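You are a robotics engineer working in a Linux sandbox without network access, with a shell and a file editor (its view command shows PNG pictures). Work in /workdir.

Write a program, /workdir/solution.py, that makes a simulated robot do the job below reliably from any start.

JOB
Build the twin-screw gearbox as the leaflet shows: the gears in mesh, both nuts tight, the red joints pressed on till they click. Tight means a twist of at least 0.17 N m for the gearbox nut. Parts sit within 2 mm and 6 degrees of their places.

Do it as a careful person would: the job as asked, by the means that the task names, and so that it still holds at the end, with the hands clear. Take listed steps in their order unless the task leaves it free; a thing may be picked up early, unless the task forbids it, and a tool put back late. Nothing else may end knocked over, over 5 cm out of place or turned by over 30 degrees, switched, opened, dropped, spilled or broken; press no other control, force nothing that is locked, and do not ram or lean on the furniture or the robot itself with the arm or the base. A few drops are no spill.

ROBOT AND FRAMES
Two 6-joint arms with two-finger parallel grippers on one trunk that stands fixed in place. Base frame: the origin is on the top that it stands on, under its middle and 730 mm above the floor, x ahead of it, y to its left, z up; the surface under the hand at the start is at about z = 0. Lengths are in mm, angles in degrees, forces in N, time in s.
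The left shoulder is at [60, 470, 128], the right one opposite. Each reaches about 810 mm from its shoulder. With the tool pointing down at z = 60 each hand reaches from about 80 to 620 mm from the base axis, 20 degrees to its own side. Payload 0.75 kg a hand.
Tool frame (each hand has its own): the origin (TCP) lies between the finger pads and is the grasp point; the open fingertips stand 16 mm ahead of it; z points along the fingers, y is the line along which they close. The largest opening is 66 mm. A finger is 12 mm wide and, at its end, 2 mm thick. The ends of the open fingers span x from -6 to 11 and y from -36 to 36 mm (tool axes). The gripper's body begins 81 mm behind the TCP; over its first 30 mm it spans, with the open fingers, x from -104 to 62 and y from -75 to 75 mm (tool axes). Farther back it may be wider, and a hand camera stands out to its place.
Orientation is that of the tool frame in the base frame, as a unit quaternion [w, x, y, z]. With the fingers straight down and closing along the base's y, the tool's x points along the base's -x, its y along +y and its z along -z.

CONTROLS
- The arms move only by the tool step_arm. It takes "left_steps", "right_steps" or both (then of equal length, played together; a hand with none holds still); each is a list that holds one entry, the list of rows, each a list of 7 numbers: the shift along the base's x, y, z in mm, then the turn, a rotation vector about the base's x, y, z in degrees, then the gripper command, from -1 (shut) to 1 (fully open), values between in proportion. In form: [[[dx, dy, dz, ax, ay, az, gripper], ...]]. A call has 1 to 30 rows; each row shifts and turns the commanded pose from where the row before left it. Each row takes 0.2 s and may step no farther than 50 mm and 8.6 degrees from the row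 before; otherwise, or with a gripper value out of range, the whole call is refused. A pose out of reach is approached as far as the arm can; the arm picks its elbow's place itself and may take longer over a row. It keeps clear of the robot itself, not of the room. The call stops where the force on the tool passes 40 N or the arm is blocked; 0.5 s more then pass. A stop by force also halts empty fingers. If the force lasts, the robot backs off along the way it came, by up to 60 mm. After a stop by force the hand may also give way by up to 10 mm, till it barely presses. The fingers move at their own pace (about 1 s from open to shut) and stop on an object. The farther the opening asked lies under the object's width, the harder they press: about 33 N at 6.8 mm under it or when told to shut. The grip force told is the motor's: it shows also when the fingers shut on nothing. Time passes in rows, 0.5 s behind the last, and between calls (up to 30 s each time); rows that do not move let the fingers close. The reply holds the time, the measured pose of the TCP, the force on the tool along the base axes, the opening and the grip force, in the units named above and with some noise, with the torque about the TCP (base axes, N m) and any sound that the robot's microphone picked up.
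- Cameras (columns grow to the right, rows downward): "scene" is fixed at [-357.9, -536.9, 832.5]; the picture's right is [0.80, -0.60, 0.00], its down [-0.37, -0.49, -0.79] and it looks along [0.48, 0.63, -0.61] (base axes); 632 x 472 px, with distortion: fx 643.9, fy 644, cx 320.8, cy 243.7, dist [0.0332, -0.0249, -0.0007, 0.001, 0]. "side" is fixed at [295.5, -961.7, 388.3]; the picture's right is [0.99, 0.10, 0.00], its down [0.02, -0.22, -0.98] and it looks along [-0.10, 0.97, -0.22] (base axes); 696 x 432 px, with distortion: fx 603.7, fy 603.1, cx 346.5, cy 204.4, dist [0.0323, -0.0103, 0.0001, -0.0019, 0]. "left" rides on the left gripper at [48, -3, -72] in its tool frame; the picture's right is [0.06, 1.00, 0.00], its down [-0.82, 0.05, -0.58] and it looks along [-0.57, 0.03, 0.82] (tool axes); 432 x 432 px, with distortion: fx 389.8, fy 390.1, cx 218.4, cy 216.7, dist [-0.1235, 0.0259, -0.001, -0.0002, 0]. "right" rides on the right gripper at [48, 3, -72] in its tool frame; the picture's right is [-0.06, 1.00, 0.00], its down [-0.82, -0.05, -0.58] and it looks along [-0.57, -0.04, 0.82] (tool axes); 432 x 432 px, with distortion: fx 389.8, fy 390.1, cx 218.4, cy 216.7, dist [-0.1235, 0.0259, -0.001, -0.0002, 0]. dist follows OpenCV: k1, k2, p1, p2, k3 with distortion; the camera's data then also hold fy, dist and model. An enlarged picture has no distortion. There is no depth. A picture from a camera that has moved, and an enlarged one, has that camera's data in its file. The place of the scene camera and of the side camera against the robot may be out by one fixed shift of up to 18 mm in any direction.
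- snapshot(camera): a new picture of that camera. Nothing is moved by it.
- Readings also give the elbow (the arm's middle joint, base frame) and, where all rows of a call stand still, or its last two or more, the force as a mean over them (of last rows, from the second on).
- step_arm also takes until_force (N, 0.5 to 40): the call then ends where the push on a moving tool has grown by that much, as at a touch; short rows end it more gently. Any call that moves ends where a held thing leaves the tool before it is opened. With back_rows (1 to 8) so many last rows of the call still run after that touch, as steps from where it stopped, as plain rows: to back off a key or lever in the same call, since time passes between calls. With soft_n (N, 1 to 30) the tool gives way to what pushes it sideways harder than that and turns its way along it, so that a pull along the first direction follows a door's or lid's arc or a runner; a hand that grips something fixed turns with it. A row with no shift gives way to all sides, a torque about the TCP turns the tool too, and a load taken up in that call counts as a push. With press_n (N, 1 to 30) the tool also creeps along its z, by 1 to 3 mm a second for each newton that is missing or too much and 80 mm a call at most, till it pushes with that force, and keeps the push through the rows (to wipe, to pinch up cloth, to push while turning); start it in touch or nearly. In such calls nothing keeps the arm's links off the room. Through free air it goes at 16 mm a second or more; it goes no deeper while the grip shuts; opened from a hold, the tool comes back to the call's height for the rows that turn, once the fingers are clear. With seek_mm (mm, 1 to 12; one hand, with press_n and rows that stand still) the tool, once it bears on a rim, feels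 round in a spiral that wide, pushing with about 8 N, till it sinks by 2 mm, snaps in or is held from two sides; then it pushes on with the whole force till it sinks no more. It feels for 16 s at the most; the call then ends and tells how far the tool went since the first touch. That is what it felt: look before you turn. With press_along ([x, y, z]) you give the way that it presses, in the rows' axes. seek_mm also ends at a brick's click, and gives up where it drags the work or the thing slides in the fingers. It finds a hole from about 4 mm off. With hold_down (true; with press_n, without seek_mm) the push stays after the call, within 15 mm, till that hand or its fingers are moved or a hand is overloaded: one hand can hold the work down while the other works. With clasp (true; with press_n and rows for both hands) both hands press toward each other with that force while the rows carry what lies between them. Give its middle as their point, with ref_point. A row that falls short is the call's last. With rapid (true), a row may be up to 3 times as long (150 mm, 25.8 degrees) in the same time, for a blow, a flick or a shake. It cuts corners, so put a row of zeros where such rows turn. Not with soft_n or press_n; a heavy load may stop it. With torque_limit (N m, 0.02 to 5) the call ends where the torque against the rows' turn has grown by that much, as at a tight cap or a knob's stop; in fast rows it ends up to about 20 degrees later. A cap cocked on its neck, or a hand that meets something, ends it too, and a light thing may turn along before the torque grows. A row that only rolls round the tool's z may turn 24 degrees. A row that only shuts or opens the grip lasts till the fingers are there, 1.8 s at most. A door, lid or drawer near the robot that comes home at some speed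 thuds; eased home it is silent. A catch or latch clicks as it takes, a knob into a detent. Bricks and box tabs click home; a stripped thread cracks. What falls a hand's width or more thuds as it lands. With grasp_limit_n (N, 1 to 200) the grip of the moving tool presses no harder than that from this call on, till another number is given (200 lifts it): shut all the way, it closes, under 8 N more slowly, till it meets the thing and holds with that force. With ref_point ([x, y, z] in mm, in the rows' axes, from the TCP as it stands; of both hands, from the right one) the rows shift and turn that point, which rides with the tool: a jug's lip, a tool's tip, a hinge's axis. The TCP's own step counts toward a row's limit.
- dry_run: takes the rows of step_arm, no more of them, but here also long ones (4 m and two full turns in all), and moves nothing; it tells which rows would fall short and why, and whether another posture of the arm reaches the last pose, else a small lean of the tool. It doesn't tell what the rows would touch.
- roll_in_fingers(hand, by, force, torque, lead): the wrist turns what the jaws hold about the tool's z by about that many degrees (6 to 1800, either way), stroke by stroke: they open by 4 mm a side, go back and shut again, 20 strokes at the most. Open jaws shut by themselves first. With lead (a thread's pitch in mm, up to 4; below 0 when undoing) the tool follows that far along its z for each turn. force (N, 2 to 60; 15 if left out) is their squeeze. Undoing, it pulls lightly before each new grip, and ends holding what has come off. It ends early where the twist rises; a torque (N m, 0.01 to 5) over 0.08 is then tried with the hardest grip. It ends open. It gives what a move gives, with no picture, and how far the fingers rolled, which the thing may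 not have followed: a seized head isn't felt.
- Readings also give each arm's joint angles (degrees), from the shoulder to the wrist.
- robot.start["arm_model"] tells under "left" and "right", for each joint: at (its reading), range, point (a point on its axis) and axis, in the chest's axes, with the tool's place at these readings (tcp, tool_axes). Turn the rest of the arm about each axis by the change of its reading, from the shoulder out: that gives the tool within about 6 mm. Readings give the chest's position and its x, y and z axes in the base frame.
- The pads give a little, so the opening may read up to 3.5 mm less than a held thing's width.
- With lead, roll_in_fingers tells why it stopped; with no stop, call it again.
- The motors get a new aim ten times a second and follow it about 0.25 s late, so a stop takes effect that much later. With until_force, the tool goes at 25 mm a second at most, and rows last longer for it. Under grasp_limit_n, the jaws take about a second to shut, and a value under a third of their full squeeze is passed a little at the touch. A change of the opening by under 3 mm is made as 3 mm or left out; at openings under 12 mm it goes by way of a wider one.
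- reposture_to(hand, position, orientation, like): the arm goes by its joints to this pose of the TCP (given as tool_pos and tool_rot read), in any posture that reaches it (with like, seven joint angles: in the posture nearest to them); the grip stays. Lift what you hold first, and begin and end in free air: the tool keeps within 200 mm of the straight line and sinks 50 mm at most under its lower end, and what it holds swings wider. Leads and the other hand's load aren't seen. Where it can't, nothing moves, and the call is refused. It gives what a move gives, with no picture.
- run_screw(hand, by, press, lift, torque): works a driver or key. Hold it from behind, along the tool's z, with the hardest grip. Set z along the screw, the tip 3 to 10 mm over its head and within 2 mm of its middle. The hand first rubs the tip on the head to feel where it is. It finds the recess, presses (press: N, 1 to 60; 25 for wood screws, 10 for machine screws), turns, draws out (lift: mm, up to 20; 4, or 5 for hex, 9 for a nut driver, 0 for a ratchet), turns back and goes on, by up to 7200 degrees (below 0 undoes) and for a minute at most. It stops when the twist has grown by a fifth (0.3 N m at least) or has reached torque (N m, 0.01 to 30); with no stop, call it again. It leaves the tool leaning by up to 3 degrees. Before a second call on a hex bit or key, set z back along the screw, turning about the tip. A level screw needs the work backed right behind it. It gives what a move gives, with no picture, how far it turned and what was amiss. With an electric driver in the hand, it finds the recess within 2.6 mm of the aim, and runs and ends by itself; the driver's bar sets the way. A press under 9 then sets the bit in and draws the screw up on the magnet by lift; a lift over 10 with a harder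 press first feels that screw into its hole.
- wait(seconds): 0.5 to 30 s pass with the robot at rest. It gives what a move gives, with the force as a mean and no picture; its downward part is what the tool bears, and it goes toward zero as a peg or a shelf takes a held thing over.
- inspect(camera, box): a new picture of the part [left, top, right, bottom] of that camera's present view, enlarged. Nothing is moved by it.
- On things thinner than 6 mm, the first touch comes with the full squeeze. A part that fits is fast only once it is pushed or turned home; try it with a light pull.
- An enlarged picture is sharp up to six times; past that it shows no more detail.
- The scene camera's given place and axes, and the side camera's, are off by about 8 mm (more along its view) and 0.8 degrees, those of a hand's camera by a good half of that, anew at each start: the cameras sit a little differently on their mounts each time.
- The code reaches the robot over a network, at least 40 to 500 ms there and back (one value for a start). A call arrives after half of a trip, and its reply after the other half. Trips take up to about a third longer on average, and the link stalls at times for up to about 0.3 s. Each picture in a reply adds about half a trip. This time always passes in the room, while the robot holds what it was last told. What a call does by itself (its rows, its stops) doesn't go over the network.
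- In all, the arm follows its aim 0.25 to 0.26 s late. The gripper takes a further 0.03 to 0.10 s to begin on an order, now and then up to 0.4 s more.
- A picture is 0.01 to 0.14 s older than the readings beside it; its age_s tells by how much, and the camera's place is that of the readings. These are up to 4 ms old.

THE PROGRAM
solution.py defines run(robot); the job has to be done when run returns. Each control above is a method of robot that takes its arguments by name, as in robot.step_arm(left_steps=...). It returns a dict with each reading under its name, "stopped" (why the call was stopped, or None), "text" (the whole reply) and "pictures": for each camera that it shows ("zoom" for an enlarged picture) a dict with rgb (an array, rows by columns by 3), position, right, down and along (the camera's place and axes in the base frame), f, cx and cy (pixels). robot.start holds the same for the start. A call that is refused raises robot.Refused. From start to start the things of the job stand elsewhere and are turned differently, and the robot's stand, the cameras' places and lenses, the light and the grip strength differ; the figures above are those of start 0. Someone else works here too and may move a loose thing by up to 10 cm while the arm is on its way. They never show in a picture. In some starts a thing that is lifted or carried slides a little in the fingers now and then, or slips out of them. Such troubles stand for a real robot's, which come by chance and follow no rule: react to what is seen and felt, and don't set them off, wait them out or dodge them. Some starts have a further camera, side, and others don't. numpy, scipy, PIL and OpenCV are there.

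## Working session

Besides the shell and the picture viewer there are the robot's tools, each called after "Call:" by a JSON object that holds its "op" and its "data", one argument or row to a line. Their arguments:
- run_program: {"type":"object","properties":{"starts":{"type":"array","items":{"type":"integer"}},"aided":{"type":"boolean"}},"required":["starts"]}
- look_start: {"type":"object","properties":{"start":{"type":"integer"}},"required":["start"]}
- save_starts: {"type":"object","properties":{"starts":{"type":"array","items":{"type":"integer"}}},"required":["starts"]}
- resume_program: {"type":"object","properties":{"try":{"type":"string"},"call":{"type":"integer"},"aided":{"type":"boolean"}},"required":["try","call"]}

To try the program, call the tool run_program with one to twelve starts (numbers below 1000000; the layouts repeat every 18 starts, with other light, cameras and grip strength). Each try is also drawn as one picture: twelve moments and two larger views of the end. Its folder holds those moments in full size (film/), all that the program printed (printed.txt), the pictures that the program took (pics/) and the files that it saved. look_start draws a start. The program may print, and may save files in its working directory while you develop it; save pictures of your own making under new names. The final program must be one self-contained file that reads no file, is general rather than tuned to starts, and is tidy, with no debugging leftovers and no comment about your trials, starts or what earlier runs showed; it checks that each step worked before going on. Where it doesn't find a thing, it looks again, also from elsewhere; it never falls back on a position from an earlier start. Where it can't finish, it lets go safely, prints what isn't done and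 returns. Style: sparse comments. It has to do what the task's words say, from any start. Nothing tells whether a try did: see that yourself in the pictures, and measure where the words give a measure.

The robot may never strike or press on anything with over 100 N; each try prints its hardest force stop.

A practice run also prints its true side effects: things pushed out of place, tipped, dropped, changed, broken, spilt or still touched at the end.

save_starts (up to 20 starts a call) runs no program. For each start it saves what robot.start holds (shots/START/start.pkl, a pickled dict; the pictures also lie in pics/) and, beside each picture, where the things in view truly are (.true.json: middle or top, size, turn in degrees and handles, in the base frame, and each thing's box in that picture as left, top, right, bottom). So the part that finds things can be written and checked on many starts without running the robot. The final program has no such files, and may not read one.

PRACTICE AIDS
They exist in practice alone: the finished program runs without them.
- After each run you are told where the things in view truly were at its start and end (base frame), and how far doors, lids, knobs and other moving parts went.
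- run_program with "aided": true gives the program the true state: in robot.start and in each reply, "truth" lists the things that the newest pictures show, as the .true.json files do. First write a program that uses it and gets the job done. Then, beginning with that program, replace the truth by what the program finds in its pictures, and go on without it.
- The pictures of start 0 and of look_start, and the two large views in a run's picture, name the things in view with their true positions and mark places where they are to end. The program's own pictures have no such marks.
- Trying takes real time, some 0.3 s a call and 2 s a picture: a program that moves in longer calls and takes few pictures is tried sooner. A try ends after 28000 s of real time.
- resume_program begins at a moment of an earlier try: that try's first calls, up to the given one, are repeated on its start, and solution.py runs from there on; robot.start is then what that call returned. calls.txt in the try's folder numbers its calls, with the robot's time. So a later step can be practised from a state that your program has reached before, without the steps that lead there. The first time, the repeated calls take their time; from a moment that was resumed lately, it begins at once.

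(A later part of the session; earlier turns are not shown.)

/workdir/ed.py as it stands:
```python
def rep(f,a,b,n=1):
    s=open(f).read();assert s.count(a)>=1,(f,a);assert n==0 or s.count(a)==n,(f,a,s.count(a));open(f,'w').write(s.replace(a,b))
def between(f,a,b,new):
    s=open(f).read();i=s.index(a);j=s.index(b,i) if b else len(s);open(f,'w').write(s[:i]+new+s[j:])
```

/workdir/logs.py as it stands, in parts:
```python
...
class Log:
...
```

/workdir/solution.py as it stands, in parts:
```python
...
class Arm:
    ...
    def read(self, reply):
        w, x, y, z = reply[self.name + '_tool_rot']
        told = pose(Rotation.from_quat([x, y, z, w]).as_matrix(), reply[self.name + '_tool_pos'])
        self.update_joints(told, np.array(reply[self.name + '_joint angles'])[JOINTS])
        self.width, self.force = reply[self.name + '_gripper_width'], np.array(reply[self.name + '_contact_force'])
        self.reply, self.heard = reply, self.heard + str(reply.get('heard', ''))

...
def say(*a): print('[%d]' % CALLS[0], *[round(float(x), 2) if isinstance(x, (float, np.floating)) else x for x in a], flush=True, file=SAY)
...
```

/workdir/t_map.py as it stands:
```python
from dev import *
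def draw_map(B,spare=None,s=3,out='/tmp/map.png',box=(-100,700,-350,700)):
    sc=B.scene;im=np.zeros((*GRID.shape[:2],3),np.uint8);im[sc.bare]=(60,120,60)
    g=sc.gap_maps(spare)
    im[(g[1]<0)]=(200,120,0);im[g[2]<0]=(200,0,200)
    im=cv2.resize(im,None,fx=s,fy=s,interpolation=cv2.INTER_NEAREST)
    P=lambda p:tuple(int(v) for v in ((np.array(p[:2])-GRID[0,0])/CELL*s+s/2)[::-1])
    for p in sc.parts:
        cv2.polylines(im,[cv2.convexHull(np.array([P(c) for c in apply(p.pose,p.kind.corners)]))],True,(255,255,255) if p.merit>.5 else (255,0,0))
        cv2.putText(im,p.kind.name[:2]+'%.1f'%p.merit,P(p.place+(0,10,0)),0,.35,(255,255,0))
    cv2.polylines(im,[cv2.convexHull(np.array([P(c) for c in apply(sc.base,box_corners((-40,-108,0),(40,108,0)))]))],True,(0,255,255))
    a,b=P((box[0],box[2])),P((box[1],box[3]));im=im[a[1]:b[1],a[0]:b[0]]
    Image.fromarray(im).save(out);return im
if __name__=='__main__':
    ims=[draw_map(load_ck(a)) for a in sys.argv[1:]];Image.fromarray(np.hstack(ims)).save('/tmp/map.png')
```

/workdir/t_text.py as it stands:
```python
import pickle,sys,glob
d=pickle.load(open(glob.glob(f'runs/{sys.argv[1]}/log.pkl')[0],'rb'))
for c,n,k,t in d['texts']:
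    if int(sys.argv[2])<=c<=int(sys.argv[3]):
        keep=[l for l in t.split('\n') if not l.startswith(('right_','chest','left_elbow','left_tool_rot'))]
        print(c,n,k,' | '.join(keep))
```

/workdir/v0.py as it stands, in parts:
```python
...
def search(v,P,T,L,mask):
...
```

Call:
{"op": "run_program", "data": {
  "starts": [1,2,3,4,5,6,7,8,9,11,12,13],
  "aided": true
}}

```text
start 1: the program ran to its end; ended at 1855 s after 846 calls; force stops 0; side effects: none; picture: runs/023_start1/film.png
truly, at the start (base frame, mm): bronze bush middle [265.0, -80.0, 8.0], turned 167.0 degrees; bronze bush middle [249.0, -139.0, 8.0], turned 26.0 degrees; bronze bush middle [23.0, 254.0, 8.0], turned -171.0 degrees; bronze bush middle [221.0, -2.0, 8.0], turned -154.0 degrees; large gear middle [341.0, 453.0, 32.0], turned -178.0 degrees; small gear middle [371.0, 37.0, 6.0], turned -50.0 degrees; spacer sleeve middle [435.0, 454.0, 14.0], turned 56.0 degrees; large gear middle [395.0, 312.0, 32.0], turned 149.0 degrees; small gear middle [193.0, 456.0, 6.0], turned -70.0 degrees; spacer sleeve middle [360.0, 185.0, 14.0], turned -112.0 degrees; bearing bar middle [424.0, 156.0, 17.0], turned -84.0 degrees; gearbox nut middle [200.0, 218.0, 7.0], turned 161.0 degrees; drive joint middle [433.0, -41.0, 8.0], turned -109.0 degrees; gearbox nut middle [380.0, -33.0, 7.0], turned -172.0 degrees; drive joint middle [176.0, -6.0, 8.0], turned 141.0 degrees; pump nut middle [270.0, -205.0, 96.0], turned -90.0 degrees
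truly, at the end (base frame, mm): bronze bush middle [291.0, 152.0, 110.0], turned -145.0 degrees; bronze bush middle [290.0, 152.0, 75.0], turned 117.0 degrees; bronze bush middle [290.0, 68.0, 110.0], turned 30.0 degrees; bronze bush middle [290.0, 68.0, 75.0], turned 70.0 degrees; large gear middle [290.0, 152.0, 100.0], turned -166.0 degrees; small gear middle [290.0, 121.0, 88.0], turned -156.0 degrees; spacer sleeve middle [290.0, 195.0, 88.0], turned -79.0 degrees; large gear middle [290.0, 68.0, 100.0], turned -28.0 degrees; small gear middle [290.0, 99.0, 88.0], turned -146.0 degrees; spacer sleeve middle [290.0, 26.0, 88.0], turned -37.0 degrees; bearing bar middle [291.0, 110.0, 106.0], turned -90.0 degrees; gearbox nut middle [290.0, 26.0, 116.0], turned 139.0 degrees; drive joint middle [291.0, 152.0, 135.0], turned -68.0 degrees; gearbox nut middle [290.0, 194.0, 116.0], turned -94.0 degrees; drive joint middle [290.0, 68.0, 135.0], turned -164.0 degrees; pump nut middle [270.0, -295.0, 96.0], turned -90.0 degrees
Trying again: the bush is not where it was.
Trying again: the small gear does not go in.
Trying again: the fingers do not get down to the bush.
calls 846 clock 1855.3 cpu 106

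start 2: the program ran to its end; ended at 1037 s after 487 calls; force stops 2, the hardest at 41 N; side effects: none; picture: runs/023_start2/film.png
truly, at the start (base frame, mm): bronze bush middle [246.0, -27.0, 8.0], turned 112.0 degrees; bronze bush middle [130.0, 310.0, 8.0], turned 51.0 degrees; bronze bush middle [173.0, -132.0, 8.0], turned 120.0 degrees; bronze bush middle [294.0, -100.0, 8.0], turned 151.0 degrees; large gear middle [291.0, 185.0, 32.0], turned -138.0 degrees; small gear middle [83.0, 176.0, 6.0], turned 57.0 degrees; spacer sleeve middle [352.0, 325.0, 14.0], turned -152.0 degrees; large gear middle [169.0, 25.0, 32.0], turned -22.0 degrees; small gear middle [135.0, 207.0, 6.0], turned 104.0 degrees; spacer sleeve middle [393.0, 346.0, 14.0], turned -111.0 degrees; bearing bar middle [394.0, 127.0, 17.0], turned -84.0 degrees; gearbox nut middle [327.0, -27.0, 7.0], turned 169.0 degrees; drive joint middle [170.0, -66.0, 8.0], turned 19.0 degrees; gearbox nut middle [119.0, -57.0, 7.0], turned -112.0 degrees; drive joint middle [314.0, 291.0, 8.0], turned -85.0 degrees; pump nut middle [220.0, -205.0, 96.0], turned -90.0 degrees
truly, at the end (base frame, mm): bronze bush middle [246.0, -27.0, 8.0], turned 112.0 degrees; bronze bush middle [68.0, 258.0, 8.0], turned 48.0 degrees; bronze bush middle [240.0, 152.0, 75.0], turned 40.0 degrees; bronze bush middle [240.0, 68.0, 75.0], turned -79.0 degrees; large gear middle [239.0, 152.0, 100.0], turned -39.0 degrees; small gear middle [240.0, 121.0, 88.0], turned 7.0 degrees; spacer sleeve middle [240.0, 26.0, 88.0], turned -126.0 degrees; large gear middle [240.0, 68.0, 100.0], turned 115.0 degrees; small gear middle [240.0, 100.0, 88.0], turned -99.0 degrees; spacer sleeve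 middle [240.0, 194.0, 88.0], turned -54.0 degrees; bearing bar middle [317.0, 85.0, 4.0], turned -85.0 degrees; gearbox nut middle [331.0, -43.0, 7.0], turned 161.0 degrees; drive joint middle [170.0, -66.0, 8.0], turned 19.0 degrees; gearbox nut middle [119.0, -57.0, 7.0], turned -112.0 degrees; drive joint middle [314.0, 291.0, 8.0], turned -85.0 degrees; pump nut middle [220.0, -295.0, 96.0], turned -90.0 degrees
Trying again: the bush is not where it was.
Trying again: the fingers do not get down to the bush.
Trying again: the left arm was stopped: stopped in row 5 (left hand): the held thing left the tool; the commanded pose is now the measured one.
Trying again: the bar is not in the fingers.
Trying again: the left arm was stopped: stopped in row 5 (left hand): the held thing left the tool; the commanded pose is now the measured one.
Trying again: the left arm was stopped: stopped in row 3 (left hand): the force on the tool passed its limit at 41 N (the readings are from after the stop); the commanded pose is now the measured one.
Trying again: the fingers do not get down to the bar.
Trying again: the fingers do not get down to the bar.
Trying again: the fingers do not get down to the bar.
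Given up: the left arm was stopped: stopped in row 3 (left hand): the force on the tool passed its limit at 40 N (the readings are from after the stop); the commanded pose is now the measured one. Not done: bar, nut, nut, bush, bush, joint, joint.
calls 487 clock 1037.1 cpu 92

start 3: the program ran to its end; ended at 1689 s after 813 calls; force stops 0; side effects: none; picture: runs/023_start3/film.png
truly, at the start (base frame, mm): bronze bush middle [141.0, 60.0, 8.0], turned 99.0 degrees; bronze bush middle [412.0, 190.0, 8.0], turned 151.0 degrees; bronze bush middle [336.0, -175.0, 8.0], turned -101.0 degrees; bronze bush middle [379.0, -142.0, 8.0], turned -10.0 degrees; large gear middle [202.0, 412.0, 32.0], turned 20.0 degrees; small gear middle [88.0, 160.0, 6.0], turned 120.0 degrees; spacer sleeve middle [307.0, 109.0, 14.0], turned -43.0 degrees; large gear middle [344.0, 282.0, 32.0], turned 73.0 degrees; small gear middle [131.0, 273.0, 6.0], turned -56.0 degrees; spacer sleeve middle [298.0, 11.0, 14.0], turned 7.0 degrees; bearing bar middle [375.0, 39.0, 17.0], turned -93.0 degrees; gearbox nut middle [177.0, -79.0, 7.0], turned -139.0 degrees; drive joint middle [96.0, -2.0, 8.0], turned 50.0 degrees; gearbox nut middle [177.0, -188.0, 7.0], turned 77.0 degrees; drive joint middle [234.0, -66.0, 7.0], turned -133.0 degrees; pump nut middle [220.0, -255.0, 96.0], turned -90.0 degrees
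truly, at the end (base frame, mm): bronze bush middle [240.0, 102.0, 75.0], turned 54.0 degrees; bronze bush middle [240.0, 18.0, 75.0], turned -124.0 degrees; bronze bush middle [240.0, 101.0, 110.0], turned -12.0 degrees; bronze bush middle [240.0, 18.0, 110.0], turned 55.0 degrees; large gear middle [240.0, 101.0, 100.0], turned -69.0 degrees; small gear middle [240.0, 70.0, 88.0], turned -169.0 degrees; spacer sleeve middle [240.0, 145.0, 88.0], turned -28.0 degrees; large gear middle [240.0, 18.0, 100.0], turned -113.0 degrees; small gear middle [240.0, 50.0, 88.0], turned 22.0 degrees; spacer sleeve middle [240.0, -24.0, 88.0], turned 20.0 degrees; bearing bar middle [240.0, 60.0, 106.0], turned -90.0 degrees; gearbox nut middle [240.0, -24.0, 116.0], turned -40.0 degrees; drive joint middle [240.0, 18.0, 135.0], turned 91.0 degrees; gearbox nut middle [240.0, 144.0, 116.0], turned -7.0 degrees; drive joint middle [240.0, 101.0, 135.0], turned 129.0 degrees; pump nut middle [220.0, -345.0, 96.0], turned -90.0 degrees
Trying again: the small gear slid in the fingers.
Trying again: the sleeve is not where it was.
Trying again: the joint slid in the fingers.
calls 813 clock 1688.9 cpu 112

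start 4: the program ran to its end; ended at 1847 s after 772 calls; force stops 0; side effects: none; picture: runs/023_start4/film.png
truly, at the start (base frame, mm): bronze bush middle [208.0, 46.0, 8.0], turned -175.0 degrees; bronze bush middle [425.0, -39.0, 8.0], turned 142.0 degrees; bronze bush middle [466.0, -79.0, 8.0], turned -163.0 degrees; bronze bush middle [410.0, 130.0, 8.0], turned 33.0 degrees; large gear middle [522.0, 373.0, 32.0], turned -153.0 degrees; small gear middle [187.0, 170.0, 6.0], turned -147.0 degrees; spacer sleeve middle [207.0, 113.0, 14.0], turned -50.0 degrees; large gear middle [259.0, 312.0, 32.0], turned -177.0 degrees; small gear middle [278.0, 80.0, 6.0], turned 15.0 degrees; spacer sleeve middle [425.0, 16.0, 14.0], turned 123.0 degrees; bearing bar middle [465.0, 88.0, 17.0], turned -90.0 degrees; gearbox nut middle [320.0, -119.0, 7.0], turned -103.0 degrees; drive joint middle [118.0, -4.0, 8.0], turned -53.0 degrees; gearbox nut middle [252.0, -12.0, 7.0], turned 24.0 degrees; drive joint middle [177.0, 2.0, 8.0], turned 5.0 degrees; gear holder middle [340.0, 285.0, 10.0], turned -90.0 degrees
truly, at the end (base frame, mm): bronze bush middle [340.0, 102.0, 75.0], turned 172.0 degrees; bronze bush middle [340.0, 18.0, 110.0], turned 99.0 degrees; bronze bush middle [340.0, 102.0, 110.0], turned -147.0 degrees; bronze bush middle [340.0, 18.0, 75.0], turned 63.0 degrees; large gear middle [340.0, 102.0, 100.0], turned 62.0 degrees; small gear middle [340.0, 50.0, 88.0], turned -95.0 degrees; spacer sleeve middle [340.0, 144.0, 88.0], turned -6.0 degrees; large gear middle [340.0, 18.0, 100.0], turned -120.0 degrees; small gear middle [340.0, 71.0, 88.0], turned -48.0 degrees; spacer sleeve middle [340.0, -24.0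, 88.0], turned 137.0 degrees; bearing bar middle [340.0, 61.0, 106.0], turned -90.0 degrees; gearbox nut middle [340.0, -24.0, 116.0], turned -172.0 degrees; drive joint middle [340.0, 102.0, 135.0], turned -155.0 degrees; gearbox nut middle [340.0, 144.0, 116.0], turned 44.0 degrees; drive joint middle [340.0, 18.0, 135.0], turned 82.0 degrees; pump nut middle [320.0, -345.0, 96.0], turned -90.0 degrees
Trying again: the fingers do not get down to the bush.
Trying again: the joint slid in the fingers.
calls 772 clock 1846.5 cpu 110

start 5: the program ran to its end; ended at 1763 s after 819 calls; force stops 0; side effects: none; picture: runs/023_start5/film.png
truly, at the start (base frame, mm): bronze bush middle [267.0, 154.0, 8.0], turned -108.0 degrees; bronze bush middle [401.0, 207.0, 8.0], turned 173.0 degrees; bronze bush middle [321.0, -184.0, 8.0], turned -14.0 degrees; bronze bush middle [421.0, 4.0, 8.0], turned -21.0 degrees; large gear middle [317.0, 431.0, 32.0], turned -134.0 degrees; small gear middle [253.0, 15.0, 6.0], turned 66.0 degrees; spacer sleeve middle [221.0, 182.0, 14.0], turned 15.0 degrees; large gear middle [114.0, 346.0, 32.0], turned -60.0 degrees; small gear middle [217.0, 250.0, 6.0], turned -127.0 degrees; spacer sleeve middle [547.0, 375.0, 14.0], turned -70.0 degrees; bearing bar middle [461.0, 143.0, 17.0], turned -84.0 degrees; gearbox nut middle [222.0, -130.0, 7.0], turned -135.0 degrees; drive joint middle [199.0, -82.0, 8.0], turned 139.0 degrees; gearbox nut middle [434.0, -59.0, 7.0], turned -177.0 degrees; drive joint middle [274.0, 109.0, 8.0], turned -124.0 degrees; gear holder middle [340.0, 285.0, 10.0], turned -90.0 degrees
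truly, at the end (base frame, mm): bronze bush middle [340.0, 18.0, 75.0], turned 83.0 degrees; bronze bush middle [340.0, 102.0, 75.0], turned 24.0 degrees; bronze bush middle [340.0, 102.0, 110.0], turned -33.0 degrees; bronze bush middle [340.0, 18.0, 110.0], turned -126.0 degrees; large gear middle [340.0, 18.0, 100.0], turned -15.0 degrees; small gear middle [340.0, 70.0, 88.0], turned -91.0 degrees; spacer sleeve middle [340.0, -24.0, 88.0], turned 46.0 degrees; large gear middle [340.0, 102.0, 100.0], turned -84.0 degrees; small gear middle [340.0, 50.0, 88.0], turned -98.0 degrees; spacer sleeve middle [340.0, 144.0, 88.0], turned -39.0 degrees; bearing bar middle [340.0, 60.0, 106.0], turned -90.0 degrees; gearbox nut middle [340.0, -24.0, 116.0], turned 140.0 degrees; drive joint middle [340.0, 102.0, 135.0], turned -119.0 degrees; gearbox nut middle [340.0, 144.0, 116.0], turned 90.0 degrees; drive joint middle [340.0, 18.0, 135.0], turned 98.0 degrees; pump nut middle [320.0, -345.0, 96.0], turned -90.0 degrees
Trying again: the small gear does not show in the fingers.
Trying again: the fingers do not get down to the nut.
calls 819 clock 1762.8 cpu 116

start 6: the program ran to its end; ended at 2076 s after 861 calls; force stops 0; side effects: none; picture: runs/023_start6/film.png
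truly, at the start (base frame, mm): bronze bush middle [266.0, 21.0, 8.0], turned -7.0 degrees; bronze bush middle [430.0, 175.0, 8.0], turned 118.0 degrees; bronze bush middle [346.0, -122.0, 8.0], turned -77.0 degrees; bronze bush middle [312.0, -87.0, 8.0], turned -3.0 degrees; large gear middle [369.0, 379.0, 27.0], turned 111.0 degrees; small gear middle [262.0, 151.0, 6.0], turned 71.0 degrees; spacer sleeve middle [211.0, 148.0, 14.0], turned -178.0 degrees; large gear middle [89.0, 247.0, 32.0], turned 3.0 degrees; small gear middle [432.0, 216.0, 6.0], turned 103.0 degrees; spacer sleeve middle [457.0, 269.0, 14.0], turned -111.0 degrees; bearing bar middle [459.0, 48.0, 17.0], turned -83.0 degrees; gearbox nut middle [271.0, -159.0, 7.0], turned 12.0 degrees; drive joint middle [479.0, -130.0, 8.0], turned 27.0 degrees; gearbox nut middle [231.0, 203.0, 7.0], turned 37.0 degrees; drive joint middle [198.0, 44.0, 8.0], turned 56.0 degrees; pump nut middle [320.0, -255.0, 96.0], turned -90.0 degrees
truly, at the end (base frame, mm): bronze bush middle [340.0, 18.0, 75.0], turned -169.0 degrees; bronze bush middle [502.0, 187.0, 8.0], turned 75.0 degrees; bronze bush middle [346.0, -122.0, 8.0], turned -77.0 degrees; bronze bush middle [340.0, 102.0, 75.0], turned -152.0 degrees; large gear middle [340.0, 18.0, 100.0], turned 121.0 degrees; small gear middle [340.0, 50.0, 88.0], turned 117.0 degrees; spacer sleeve middle [340.0, -24.0, 88.0], turned -125.0 degrees; large gear middle [340.0, 102.0, 100.0], turned -13.0 degrees; small gear middle [340.0, 71.0, 88.0], turned 26.0 degrees; spacer sleeve middle [340.0, 144.0, 88.0], turned -98.0 degrees; bearing bar middle [340.0, 59.0, 106.0], turned -90.0 degrees; gearbox nut middle [340.0, -24.0, 116.0], turned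 66.0 degrees; drive joint middle [479.0, -130.0, 8.0], turned 27.0 degrees; gearbox nut middle [336.0, 144.0, 123.0], turned -51.0 degrees; drive joint middle [198.0, 44.0, 8.0], turned 56.0 degrees; pump nut middle [320.0, -345.0, 96.0], turned -90.0 degrees
Trying again: the bush is not where it was.
Trying again: the nut does not show at its place.
Trying again: no nut was found.
Trying again: no nut was found.
Trying again: no nut was found.
Trying again: no nut was found.
Trying again: no nut was found.
Trying again: no nut was found.
Given up: no nut was found. Not done: nut, bush, bush, joint, joint.
calls 861 clock 2075.8 cpu 157

start 7: the program ran to its end; ended at 1847 s after 882 calls; force stops 2, the hardest at 51 N; side effects: none; picture: runs/023_start7/film.png
truly, at the start (base frame, mm): bronze bush middle [450.0, -72.0, 8.0], turned -165.0 degrees; bronze bush middle [400.0, 243.0, 8.0], turned 70.0 degrees; bronze bush middle [248.0, 56.0, 8.0], turned -107.0 degrees; bronze bush middle [201.0, 31.0, 8.0], turned 89.0 degrees; large gear middle [489.0, 213.0, 32.0], turned 76.0 degrees; small gear middle [337.0, 412.0, 6.0], turned 179.0 degrees; spacer sleeve middle [506.0, 330.0, 14.0], turned 155.0 degrees; large gear middle [408.0, 303.0, 32.0], turned 71.0 degrees; small gear middle [258.0, 157.0, 6.0], turned 105.0 degrees; spacer sleeve middle [429.0, 368.0, 14.0], turned 155.0 degrees; bearing bar middle [465.0, 54.0, 17.0], turned -91.0 degrees; gearbox nut middle [138.0, 53.0, 7.0], turned 83.0 degrees; drive joint middle [225.0, 230.0, 8.0], turned 126.0 degrees; gearbox nut middle [405.0, 36.0, 7.0], turned 117.0 degrees; drive joint middle [486.0, -134.0, 8.0], turned 65.0 degrees; pump nut middle [320.0, -345.0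, 96.0], turned -90.0 degrees
truly, at the end (base frame, mm): bronze bush middle [340.0, 102.0, 110.0], turned -135.0 degrees; bronze bush middle [340.0, 18.0, 75.0], turned 79.0 degrees; bronze bush middle [340.0, 102.0, 75.0], turned -139.0 degrees; bronze bush middle [340.0, 18.0, 110.0], turned 169.0 degrees; large gear middle [340.0, 102.0, 100.0], turned -65.0 degrees; small gear middle [340.0, 70.0, 88.0], turned -155.0 degrees; spacer sleeve middle [340.0, -24.0, 88.0], turned -131.0 degrees; large gear middle [340.0, 18.0, 100.0], turned -111.0 degrees; small gear middle [340.0, 50.0, 88.0], turned 171.0 degrees; spacer sleeve middle [341.0, 144.0, 88.0], turned 34.0 degrees; bearing bar middle [340.0, 60.0, 106.0], turned -90.0 degrees; gearbox nut middle [340.0, 144.0, 116.0], turned -28.0 degrees; drive joint middle [340.0, 18.0, 135.0], turned 179.0 degrees; gearbox nut middle [340.0, -24.0, 116.0], turned 165.0 degrees; drive joint middle [340.0, 102.0, 135.0], turned -137.0 degrees; pump nut middle [320.0, -345.0, 96.0], turned -90.0 degrees
Trying again: the right arm was stopped: stopped in row 23 (right hand): the force on the tool passed its limit at 46 N (the readings are from after the stop); the commanded pose is now the measured one.
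Trying again: the right arm was stopped: stopped in row 3 (right hand): the force on the tool passed its limit at 51 N (the readings are from after the stop); the commanded pose is now the measured one.
Trying again: the joint does not show at its place.
Trying again: the joint is not home.
calls 882 clock 1846.9 cpu 116

start 8: the program ran to its end; ended at 1929 s after 883 calls; force stops 0; side effects: none; picture: runs/023_start8/film.png
truly, at the start (base frame, mm): bronze bush middle [339.0, -73.0, 8.0], turned -69.0 degrees; bronze bush middle [302.0, 404.0, 8.0], turned 53.0 degrees; bronze bush middle [81.0, 264.0, 8.0], turned 131.0 degrees; bronze bush middle [90.0, -83.0, 8.0], turned 74.0 degrees; large gear middle [-41.0, 254.0, 32.0], turned -174.0 degrees; small gear middle [258.0, 478.0, 6.0], turned -48.0 degrees; spacer sleeve middle [164.0, 175.0, 14.0], turned -3.0 degrees; large gear middle [174.0, 326.0, 27.0], turned -72.0 degrees; small gear middle [405.0, 380.0, 6.0], turned -146.0 degrees; spacer sleeve middle [237.0, 433.0, 14.0], turned 98.0 degrees; bearing bar middle [324.0, 220.0, 17.0], turned -95.0 degrees; gearbox nut middle [127.0, 109.0, 7.0], turned 65.0 degrees; drive joint middle [197.0, -117.0, 8.0], turned -168.0 degrees; gearbox nut middle [95.0, -9.0, 7.0], turned 56.0 degrees; drive joint middle [372.0, -19.0, 8.0], turned 145.0 degrees; bar rest middle [326.0, 240.0, 7.0], turned -95.0 degrees
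truly, at the end (base frame, mm): bronze bush middle [240.0, 68.0, 110.0], turned -32.0 degrees; bronze bush middle [240.0, 152.0, 75.0], turned -56.0 degrees; bronze bush middle [240.0, 68.0, 75.0], turned 3.0 degrees; bronze bush middle [241.0, 152.0, 110.0], turned -12.0 degrees; large gear middle [240.0, 152.0, 100.0], turned -89.0 degrees; small gear middle [240.0, 120.0, 88.0], turned -130.0 degrees; spacer sleeve middle [240.0, 26.0, 88.0], turned -2.0 degrees; large gear middle [240.0, 68.0, 100.0], turned -7.0 degrees; small gear middle [240.0, 99.0, 88.0], turned -143.0 degrees; spacer sleeve middle [241.0, 194.0, 88.0], turned 57.0 degrees; bearing bar middle [240.0, 110.0, 106.0], turned -90.0 degrees; gearbox nut middle [240.0, 26.0, 116.0], turned -145.0 degrees; drive joint middle [241.0, 152.0, 135.0], turned -75.0 degrees; gearbox nut middle [240.0, 194.0, 116.0], turned -73.0 degrees; drive joint middle [240.0, 68.0, 135.0], turned 107.0 degrees; pump nut middle [220.0, -295.0, 96.0], turned -90.0 degrees
Trying again: the bush is not where it was.
Trying again: the left arm was stopped: stopped in row 5 (left hand): the held thing left the tool; the commanded pose is now the measured one.
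Trying again: the joint is not home.
Trying again: the joint slid in the fingers.
calls 883 clock 1928.6 cpu 107

start 9: the program ran to its end; ended at 390 s after 173 calls; force stops 0; side effects: none; picture: runs/023_start9/film.png
truly, at the start (base frame, mm): bronze bush middle [466.0, 225.0, 8.0], turned -170.0 degrees; bronze bush middle [389.0, -106.0, 8.0], turned 33.0 degrees; bronze bush middle [187.0, 293.0, 8.0], turned 3.0 degrees; bronze bush middle [166.0, 95.0, 8.0], turned -20.0 degrees; large gear middle [353.0, 438.0, 32.0], turned 104.0 degrees; small gear middle [413.0, 232.0, 6.0], turned -46.0 degrees; spacer sleeve middle [222.0, 240.0, 14.0], turned 121.0 degrees; large gear middle [238.0, 160.0, 32.0], turned -108.0 degrees; small gear middle [150.0, 333.0, 6.0], turned -144.0 degrees; spacer sleeve middle [471.0, 354.0, 14.0], turned -98.0 degrees; bearing bar middle [472.0, 76.0, 17.0], turned -82.0 degrees; gearbox nut middle [424.0, -205.0, 7.0], turned -148.0 degrees; drive joint middle [404.0, 56.0, 8.0], turned 13.0 degrees; gearbox nut middle [395.0, 122.0, 7.0], turned -178.0 degrees; drive joint middle [255.0, -163.0, 8.0], turned 125.0 degrees; pump nut middle [320.0, -345.0, 96.0], turned -90.0 degrees
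truly, at the end (base frame, mm): bronze bush middle [466.0, 225.0, 8.0], turned -170.0 degrees; bronze bush middle [389.0, -106.0, 8.0], turned 33.0 degrees; bronze bush middle [340.0, 18.0, 75.0], turned -166.0 degrees; bronze bush middle [340.0, 102.0, 75.0], turned -96.0 degrees; large gear middle [341.0, 102.0, 100.0], turned 93.0 degrees; small gear middle [413.0, 232.0, 6.0], turned -46.0 degrees; spacer sleeve middle [222.0, 240.0, 14.0], turned 121.0 degrees; large gear middle [341.0, 18.0, 100.0], turned 43.0 degrees; small gear middle [150.0, 333.0, 6.0], turned -144.0 degrees; spacer sleeve middle [471.0, 354.0, 14.0], turned -98.0 degrees; bearing bar middle [472.0, 76.0, 17.0], turned -82.0 degrees; gearbox nut middle [424.0, -205.0, 7.0], turned -148.0 degrees; drive joint middle [404.0, 56.0, 8.0], turned 13.0 degrees; gearbox nut middle [395.0, 122.0, 7.0], turned -178.0 degrees; drive joint middle [255.0, -163.0, 8.0], turned 125.0 degrees; pump nut middle [320.0, -345.0, 96.0], turned -90.0 degrees
Trying again: the left arm was stopped: stopped in row 12 (left hand): the arm was blocked (upper arm on something outside); the commanded pose is now the measured one.
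Trying again: the left arm was stopped: stopped in row 4 (left hand): the arm was blocked (upper arm on something outside); the commanded pose is now the measured one.
Trying again: the left arm was stopped: stopped in row 4 (left hand): the arm was blocked (upper arm on something outside); the commanded pose is now the measured one.
Trying again: the left arm was stopped: stopped in row 4 (left hand): the arm was blocked (upper arm on something outside); the commanded pose is now the measured one.
Trying again: the left arm was stopped: stopped in row 4 (left hand): the arm was blocked (upper arm on something outside); the commanded pose is now the measured one.
Trying again: the left arm was stopped: stopped in row 5 (left hand): the arm was blocked (upper arm on something outside); the commanded pose is now the measured one.
Trying again: the left arm was stopped: stopped in row 5 (left hand): the arm was blocked (upper arm on something outside); the commanded pose is now the measured one.
Given up: the left arm was stopped: stopped in row 6 (left hand): the arm was blocked (upper arm on something outside); the commanded pose is now the measured one. Not done: small gear, small gear, sleeve, sleeve, bar, nut, nut, bush, bush, joint, joint.
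calls 173 clock 390.0 cpu 24

start 11: the program ran to its end; ended at 1701 s after 845 calls; force stops 0; side effects: none; picture: runs/023_start11/film.png
truly, at the start (base frame, mm): bronze bush middle [111.0, 97.0, 8.0], turned -121.0 degrees; bronze bush middle [450.0, -93.0, 8.0], turned 99.0 degrees; bronze bush middle [263.0, -14.0, 8.0], turned 5.0 degrees; bronze bush middle [231.0, -72.0, 8.0], turned -62.0 degrees; large gear middle [237.0, 162.0, 32.0], turned -122.0 degrees; small gear middle [418.0, 207.0, 6.0], turned 3.0 degrees; spacer sleeve middle [145.0, 230.0, 14.0], turned 98.0 degrees; large gear middle [412.0, 352.0, 32.0], turned -34.0 degrees; small gear middle [218.0, -9.0, 6.0], turned 62.0 degrees; spacer sleeve middle [230.0, 240.0, 14.0], turned 83.0 degrees; bearing bar middle [453.0, 72.0, 17.0], turned -98.0 degrees; gearbox nut middle [247.0, 59.0, 7.0], turned 167.0 degrees; drive joint middle [305.0, 183.0, 8.0], turned -146.0 degrees; gearbox nut middle [424.0, -183.0, 7.0], turned -79.0 degrees; drive joint middle [395.0, 105.0, 8.0], turned 73.0 degrees; pump nut middle [320.0, -345.0, 96.0], turned -90.0 degrees
truly, at the end (base frame, mm): bronze bush middle [340.0, 18.0, 110.0], turned -33.0 degrees; bronze bush middle [340.0, 102.0, 110.0], turned 11.0 degrees; bronze bush middle [340.0, 18.0, 75.0], turned 33.0 degrees; bronze bush middle [340.0, 102.0, 75.0], turned 173.0 degrees; large gear middle [340.0, 102.0, 100.0], turned -114.0 degrees; small gear middle [340.0, 50.0, 88.0], turned 143.0 degrees; spacer sleeve middle [340.0, 144.0, 88.0], turned 127.0 degrees; large gear middle [340.0, 18.0, 100.0], turned -44.0 degrees; small gear middle [340.0, 70.0, 88.0], turned -4.0 degrees; spacer sleeve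 middle [340.0, -25.0, 88.0], turned -141.0 degrees; bearing bar middle [340.0, 59.0, 106.0], turned 90.0 degrees; gearbox nut middle [340.0, 144.0, 116.0], turned 133.0 degrees; drive joint middle [340.0, 18.0, 135.0], turned 175.0 degrees; gearbox nut middle [340.0, -24.0, 116.0], turned -89.0 degrees; drive joint middle [341.0, 102.0, 135.0], turned -134.0 degrees; pump nut middle [320.0, -345.0, 96.0], turned -90.0 degrees
Trying again: the bush is not where it was.
Trying again: the base does not show.
Trying again: the joint does not show at its place.
Trying again: the joint does not show at its place.
Trying again: the joint does not show at its place.
calls 845 clock 1700.5 cpu 107

start 12: the program ran to its end; ended at 1686 s after 809 calls; force stops 0; side effects: none; picture: runs/023_start12/film.png
truly, at the start (base frame, mm): bronze bush middle [167.0, 292.0, 8.0], turned 69.0 degrees; bronze bush middle [430.0, 324.0, 8.0], turned -122.0 degrees; bronze bush middle [243.0, 171.0, 8.0], turned 167.0 degrees; bronze bush middle [480.0, 9.0, 8.0], turned -106.0 degrees; large gear middle [64.0, 156.0, 32.0], turned -63.0 degrees; small gear middle [508.0, 413.0, 6.0], turned 160.0 degrees; spacer sleeve middle [149.0, 101.0, 14.0], turned 101.0 degrees; large gear middle [352.0, -103.0, 32.0], turned 67.0 degrees; small gear middle [406.0, 231.0, 6.0], turned 24.0 degrees; spacer sleeve middle [272.0, 77.0, 14.0], turned 108.0 degrees; bearing bar middle [434.0, 84.0, 17.0], turned -88.0 degrees; gearbox nut middle [156.0, -79.0, 7.0], turned 67.0 degrees; drive joint middle [445.0, -77.0, 8.0], turned -119.0 degrees; gearbox nut middle [452.0, -141.0, 7.0], turned 68.0 degrees; drive joint middle [183.0, 143.0, 8.0], turned 13.0 degrees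; pump nut middle [320.0, -255.0, 96.0], turned -90.0 degrees
truly, at the end (base frame, mm): bronze bush middle [340.0, 102.0, 75.0], turned 58.0 degrees; bronze bush middle [340.0, 18.0, 110.0], turned -33.0 degrees; bronze bush middle [340.0, 18.0, 75.0], turned -87.0 degrees; bronze bush middle [340.0, 102.0, 110.0], turned -123.0 degrees; large gear middle [340.0, 18.0, 100.0], turned 107.0 degrees; small gear middle [340.0, 71.0, 88.0], turned 23.0 degrees; spacer sleeve middle [340.0, 144.0, 88.0], turned -3.0 degrees; large gear middle [340.0, 102.0, 100.0], turned -51.0 degrees; small gear middle [340.0, 50.0, 88.0], turned 144.0 degrees; spacer sleeve middle [340.0, -24.0, 88.0], turned 169.0 degrees; bearing bar middle [340.0, 60.0, 106.0], turned -90.0 degrees; gearbox nut middle [340.0, -24.0, 116.0], turned 13.0 degrees; drive joint middle [340.0, 102.0, 135.0], turned 96.0 degrees; gearbox nut middle [340.0, 144.0, 116.0], turned -7.0 degrees; drive joint middle [340.0, 18.0, 135.0], turned -162.0 degrees; pump nut middle [320.0, -345.0, 96.0], turned -90.0 degrees
Trying again: the joint is not where it was.
calls 809 clock 1685.5 cpu 109

start 13: the program ran to its end; ended at 1769 s after 767 calls; force stops 0; side effects: none; picture: runs/023_start13/film.png
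truly, at the start (base frame, mm): bronze bush middle [485.0, 401.0, 8.0], turned -20.0 degrees; bronze bush middle [504.0, 113.0, 8.0], turned 158.0 degrees; bronze bush middle [134.0, 45.0, 8.0], turned -125.0 degrees; bronze bush middle [410.0, -96.0, 8.0], turned -168.0 degrees; large gear middle [146.0, 135.0, 32.0], turned 62.0 degrees; small gear middle [383.0, 230.0, 6.0], turned -144.0 degrees; spacer sleeve middle [221.0, 265.0, 14.0], turned -50.0 degrees; large gear middle [363.0, 482.0, 32.0], turned 17.0 degrees; small gear middle [212.0, 141.0, 6.0], turned 163.0 degrees; spacer sleeve middle [170.0, 210.0, 14.0], turned 130.0 degrees; bearing bar middle [453.0, 203.0, 17.0], turned -93.0 degrees; gearbox nut middle [249.0, 62.0, 7.0], turned 30.0 degrees; drive joint middle [434.0, 56.0, 8.0], turned -29.0 degrees; gearbox nut middle [449.0, -159.0, 7.0], turned -93.0 degrees; drive joint middle [509.0, 58.0, 8.0], turned 90.0 degrees; pump nut middle [320.0, -295.0, 96.0], turned -90.0 degrees
truly, at the end (base frame, mm): bronze bush middle [340.0, 152.0, 75.0], turned 173.0 degrees; bronze bush middle [340.0, 68.0, 110.0], turned -11.0 degrees; bronze bush middle [340.0, 68.0, 75.0], turned 102.0 degrees; bronze bush middle [340.0, 152.0, 110.0], turned 102.0 degrees; large gear middle [340.0, 68.0, 100.0], turned -145.0 degrees; small gear middle [340.0, 120.0, 88.0], turned -150.0 degrees; spacer sleeve middle [340.0, 26.0, 88.0], turned 38.0 degrees; large gear middle [340.0, 152.0, 100.0], turned -130.0 degrees; small gear middle [340.0, 100.0, 88.0], turned -95.0 degrees; spacer sleeve middle [340.0, 194.0, 88.0], turned -168.0 degrees; bearing bar middle [340.0, 110.0, 106.0], turned -90.0 degrees; gearbox nut middle [340.0, 26.0, 116.0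], turned 173.0 degrees; drive joint middle [340.0, 68.0, 135.0], turned 95.0 degrees; gearbox nut middle [340.0, 194.0, 116.0], turned 116.0 degrees; drive joint middle [341.0, 152.0, 135.0], turned -99.0 degrees; pump nut middle [320.0, -295.0, 96.0], turned -90.0 degrees
Trying again: the small gear slid in the fingers.
calls 767 clock 1768.3 cpu 97
```

```bash
cd /workdir; cp solution.py old/sol_023.py
python3 - <<'E'
import re,glob
for r in (1,3,4,5,6,7,8,11,12,13):
    L=open(f'runs/023_start{r}/say.txt').read().split('\n');out='';y=None
    for l in L:
        m=re.search(r'yaw \[(.*)\]',l)
        if m:
            v=float(m[1]) if m[1] else None
            if pend: out+=' n%+.0f |'%(((y-v+180)%360-180) if None not in(y,v) else 999)
            else: out+='\n   '
            y=v;pend=0
        m=re.search(r'cinch (\S+) (\S+) (\S+) (\S+)',l)
        pend=globals().get('pend',0)
        if m: out+=' %s:%s w%.0f'%(m[1],m[2][0],float(m[3]));pend=1
        if 'crack' in l: out+=' CRACK'
    print(r,out)
E
grep -h "heard" runs/023*/say.txt | sed 's/.*heard/heard/' | sort | uniq -c; grep -h " grip " runs/023*/say.txt | awk '{print int($NF)}' | sort | uniq -c
```

```text
1 
    0.2:T w7 n+7 | 0.25:T w7 n+2 | 0.3:T w34 n+5 | 0.35:F w41 n+3 | 0.25:T w15 n+0 |
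    0.2:T w5 n+6 | 0.25:T w2 n+2 | 0.3:T w6 n+2 | 0.35:F w43 n+5 | 0.25:T w10 n+0 |
3 
    0.2:T w13 n+5 | 0.25:T w21 n+6 | 0.3:T w28 n+3 | 0.35:F w43 n+2 | 0.25:T w9 n+0 |
    0.2:T w13 n+3 | 0.25:T w23 n+6 | 0.3:F w43 n+6 | 0.35:F w44 n+1 | 0.25:T w3 n+0 |
4 
    0.2:T w8 n+8 | 0.25:T w9 n+3 | 0.3:T w15 n+3 | 0.35:F w43 n+2 | 0.25:T w13 n+0 |
    0.2:T w7 n+6 | 0.25:T w28 n+4 | 0.3:T w7 n+2 | 0.35:F w43 n+2 | 0.25:T w9 n+0 |
5 
    0.2:T w7 n+4 | 0.25:T w13 n+5 | 0.3:F w43 n+5 | 0.35:F w43 n+2 | 0.25:T w3 n+0 |
    0.2:T w20 n+7 | 0.25:T w7 n+4 | 0.3:F w43 n+6 | 0.35:F w43 n+1 | 0.25:T w5 n+0 |
6 
    0.2:T w9 n+2 | 0.25:T w16 n+4 | 0.3:T w22 n+5 | 0.35:F w42 n+5 | 0.25:T w1 n+0 |
7 
    0.2:T w3 n+2 | 0.25:T w10 n+5 | 0.3:T w34 n+1 | 0.35:F w42 n+3 | 0.25:T w16 n+1 |
    0.2:T w4 n+5 | 0.25:T w5 n+4 | 0.3:T w31 n+5 | 0.35:F w42 n+2 | 0.25:T w11 n+0 |
8 
    0.2:T w34 n+5 | 0.25:T w38 n+1 | 0.3:F w43 n+2 | 0.35:F w43 n+2 | 0.25:F w44 n+1 |
    0.2:T w9 n+7 | 0.25:F w44 n+2 | 0.3:F w43 n+2 | 0.35:F w44 n+1 | 0.25:F w43 n+2 |
    0.2:T w16 n+0 | 0.25:F w44 n+2 | 0.3:F w43 n+1 | 0.35:F w44 n+1 | 0.25:F w43 n+1 |
    0.2:T w26 n+0 | 0.25:F w43 n+1 | 0.3:F w44 n+1 | 0.35:F w44 n+0 | 0.25:T w28 n+1 |
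11 
    0.2:T w8 n+8 | 0.25:T w11 n+2 | 0.3:F w42 n+5 | 0.35:F w43 n+2 | 0.25:T w19 n+0 |
    0.2:T w19 n+7 | 0.25:F w43 n+5 | 0.3:T w4 n+3 | 0.35:F w44 n+2 | 0.25:T w5 n+0 |
12 
    0.2:T w5 n+5 | 0.25:F w44 n+9 | 0.3:F w44 n+2 | 0.35:F w44 n+1 | 0.25:T w13 n+1 |
    0.2:T w4 n+4 | 0.25:T w8 n+5 | 0.3:T w12 n+1 | 0.35:F w42 n+2 | 0.25:T w10 n+1 |
13 
    0.2:T w18 n+6 | 0.25:T w26 n+5 | 0.3:T w4 n+4 | 0.35:F w43 n+2 | 0.25:T w5 n+0 |
    0.2:T w7 n+7 | 0.25:T w6 n+4 | 0.3:T w31 n+3 | 0.35:F w42 n+2 | 0.25:T w12 n+0 |
      1 heard': 'pop'}
     19 heard': 'snap'}
     31 27
     33 28
     16 30
     10 31
     70 32
     99 33
```

```bash
cd /workdir && grep -l pop runs/023*/say.txt; grep -n -B3 -A12 "FAILED" runs/023_start9/say.txt | head -24 | cut -c1-170; python3 - <<'E'
from logs import *
for r in range(1,14):
  try: L=Log('023_start%d'%r)
  except: continue
  ms=[m for m in L.moves if not m['stopped']]
  print(r,'min j2',[(a,round(min([m['q'][1] for m in ms if m['arm']==a]+[c[1] for m in ms if m['arm']==a for c in m['commands']]),1)) for a in('left','right')])
  if r==9:
    for m in L.moves:
        if m['stopped'] and m['call']<160: print(m['call'],m['who'],m['q0'],'->',np.array(m['commands'])[-1],'at',m['q'],m['force'])
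E
echo; awk '/^\[[0-9]+\] nut/{n++} n==2' runs/023_start6/say.txt | grep -v "  base\|  hold" | head -40 | cut -c1-170
```

```text
runs/023_start4/say.txt
73-[153]   measured 0 0.74 [ 0.54  0.04  0.25  0.12 -0.07  0.36]
74-[156] small gear [147.09 329.39   0.  ] [ 0. -0.  1.] left direct 1.27 0.0 lean 0.0 [ 58.14 -23.77 151.77  -2.1   51.66  17.51]
75-[157]    ! step_arm stopped in row 12 (left hand): the arm was blocked (upper arm on something outside); the commanded pose is now the measured one {}
76:[157] FAILED the left arm was stopped: stopped in row 12 (left hand): the arm was blocked (upper arm on something outside); the commanded pose is now the measured one
77-[159]    ! step_arm stopped in row 4 (left hand): the arm was blocked (upper arm on something outside); the commanded pose is now the measured one {}
78:[159] FAILED the left arm was stopped: stopped in row 4 (left hand): the arm was blocked (upper arm on something outside); the commanded pose is now the measured one
79-[161]    ! step_arm stopped in row 4 (left hand): the arm was blocked (upper arm on something outside); the commanded pose is now the measured one {}
80:[161] FAILED the left arm was stopped: stopped in row 4 (left hand): the arm was blocked (upper arm on something outside); the commanded pose is now the measured one
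81-[163]    ! step_arm stopped in row 4 (left hand): the arm was blocked (upper arm on something outside); the commanded pose is now the measured one {}
82:[163] FAILED the left arm was stopped: stopped in row 4 (left hand): the arm was blocked (upper arm on something outside); the commanded pose is now the measured one
83-[165]    ! step_arm stopped in row 4 (left hand): the arm was blocked (upper arm on something outside); the commanded pose is now the measured one {}
84:[165] FAILED the left arm was stopped: stopped in row 4 (left hand): the arm was blocked (upper arm on something outside); the commanded pose is now the measured one
85-[167]    ! step_arm stopped in row 5 (left hand): the arm was blocked (upper arm on something outside); the commanded pose is now the measured one {}
86:[167] FAILED the left arm was stopped: stopped in row 5 (left hand): the arm was blocked (upper arm on something outside); the commanded pose is now the measured one
87-[169]    ! step_arm stopped in row 5 (left hand): the arm was blocked (upper arm on something outside); the commanded pose is now the measured one {}
88:[169] FAILED the left arm was stopped: stopped in row 5 (left hand): the arm was blocked (upper arm on something outside); the commanded pose is now the measured one
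89-[171]    ! step_arm stopped in row 6 (left hand): the arm was blocked (upper arm on something outside); the commanded pose is now the measured one {}
1 min j2 [('left', np.float64(-34.1)), ('right', np.float64(-19.1))]
2 min j2 [('left', np.float64(-30.1)), ('right', np.float64(-19.9))]
3 min j2 [('left', np.float64(-34.0)), ('right', np.float64(-19.0))]
4 min j2 [('left', np.float64(-19.6)), ('right', np.float64(-19.0))]
5 min j2 [('left', np.float64(-29.8)), ('right', np.float64(-19.2))]
6 min j2 [('left', np.float64(-21.5)), ('right', np.float64(-27.2))]
7 min j2 [('left', np.float64(-19.2)), ('right', np.float64(-19.1))]
8 min j2 [('left', np.float64(-28.7)), ('right', np.float64(-18.8))]
9 min j2 [('left', np.float64(-21.9)), ('right', np.float64(-18.9))]
157 follow<travel<go [ 72.89 -10.67 125.4  -10.86  94.08 -15.08] -> [ 58.01 -24.48 151.64  -2.01  51.54  17.63] at [ 59.63 -21.67 151.34  -2.6   52.59  17.52] [-0.1  0.8 -3.5]
159 follow<move_to<recover [ 59.61 -21.62 151.03  -2.68  52.76  17.55] -> [ 59.63 -30.76 142.63  -2.52  68.97  17.25] at [ 59.67 -21.64 148.53  -1.41  57.83  15.61] [ 2.3 -7.7 -2.5]
11 min j2 [('left', np.float64(-18.9)), ('right', np.float64(-19.2))]
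12 min j2 [('left', np.float64(-31.8)), ('right', np.float64(-19.0))]
13 min j2 [('left', np.float64(-29.0)), ('right', np.float64(-18.8))]

[472] nut [231.88 201.19   0.  ] [ 0. -0.  1.] left direct 0.01 0.0 lean 0.0 [ 57.29   3.9  123.28  -1.03  53.8   57.04]
[474]  pick 0.81 [-0.07  0.01  0.05  0.14  0.28  0.07]
[476]  at [-0.75 -0.02 -0.45 -0.09 -0.16 -0.23]
[479]  insert 0.06 [ 49.28  15.14  84.31  -0.7   81.65 -48.33]
[485]   line [ 0.07 -0.44  2.91  0.15 -0.25 -0.19]
[486]   gate 12.2 [ 0.34  0.37 10.21 -0.   -0.08  0.39] [ 0.8 -2.1  4.6]
[487]   seek [-0.06  0.42  4.92 -2.32 -1.07  1.42] [10.6 -8.8  7. ] None
[488]   seen [-0.04  0.71  5.99 -0.11 -0.06 -0.4 ]
[492]   measured 6.1 0.11 [ 0.21 -0.22  7.68  0.19  0.2  -0.66]
[492]   measured 0 0.07 [-0.12  0.02 -0.23 -0.29 -0.12 -2.87]
[492]   measured 10.1 0.13 [-0.78 -0.65 11.51  3.18 -1.83 -3.63]
[492]   measured 12.2 0.11 [-0.03  0.35  9.65 -0.26  1.62  0.21]
[492] FAILED the nut does not show at its place
[497]   measured 6.1 0.05 [-0.12 -0.17  4.76 -0.15  0.    0.24]
[497]   measured 0 0.07 [-0.62 -0.52 -1.69  0.06 -0.5   0.58]
[497]   measured 10.1 0.11 [ 0.93 -1.49 14.74 -0.16  2.87 -4.29]
[497]   measured 12.2 0.11 [ 0.86 -1.45 14.85 -0.12  2.95 -4.28]
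[548] FAILED no nut was found
[605] FAILED no nut was found
[660] FAILED no nut was found
[722] FAILED no nut was found
[777] FAILED no nut was found
[833] FAILED no nut was found
```

```bash
cd /workdir && ls runs/023_start9/film; python3 - <<'E'
from PIL import Image
im=Image.open('/workdir/runs/023_start9/film.png');print(im.size);im.crop((0,400,1280,1000)).save('/tmp/m.png')
E
```

```text
00_0s.png
01_22s.png
02_47s.png
03_66s.png
04_90s.png
05_117s.png
06_155s.png
07_183s.png
08_228s.png
09_269s.png
10_345s.png
11_390s.png
(1280, 1000)
```

View /tmp/m.png

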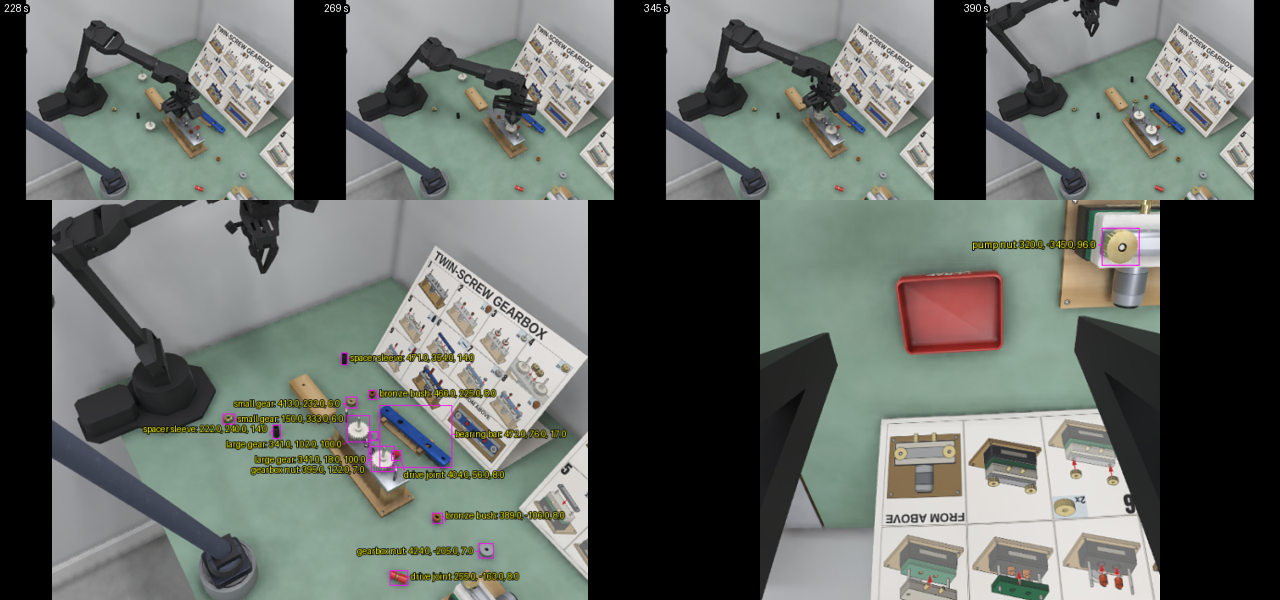

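```bash
cd /workdir && python3 logs.py 023_start6 481 497 4 0.75; awk '/^\[48[5-9]\]/' runs/023_start6/say.txt | cut -c1-150; python3 t_text.py 023_start6 487 487 | cut -c1-600
```

```text
[485]   line [ 0.07 -0.44  2.91  0.15 -0.25 -0.19]
[486]   gate 12.2 [ 0.34  0.37 10.21 -0.   -0.08  0.39] [ 0.8 -2.1  4.6]
[487]   seek [-0.06  0.42  4.92 -2.32 -1.07  1.42] [10.6 -8.8  7. ] None
[488]   hold [ 0.48 -0.13 -1.34  1.19  2.32  1.64]
[488]   base 0.6 281 [ 0.03 -0.14  0.39  0.16 -0.02  0.03]
[488]   seen [-0.04  0.71  5.99 -0.11 -0.06 -0.4 ]
487 step_arm {'press_n': 6, 'seek_mm': 3, 'press_along': [0, 0, -1]} clock: 1086.5 | left_tool_pos: [340.9, 147.3, 131.5] | left_contact_force: [10.6, -8.8, 7.0] | left_mean force: [-1.0, 0.35, 8.92] | left_ft_torque: [0.03, 0.05, 0.04] | left_gripper_width: 23.1 | left_finger_force: 32.8 | left_joint angles: [49.0, 14.4, 0.0, 89.7, -0.2, 74.6, -47.4] | left joints allow a turn about the tool's z of: [120.0, -220.0] | the left tool went since the first touch: [-0.3, 0.3, -1.3]
```

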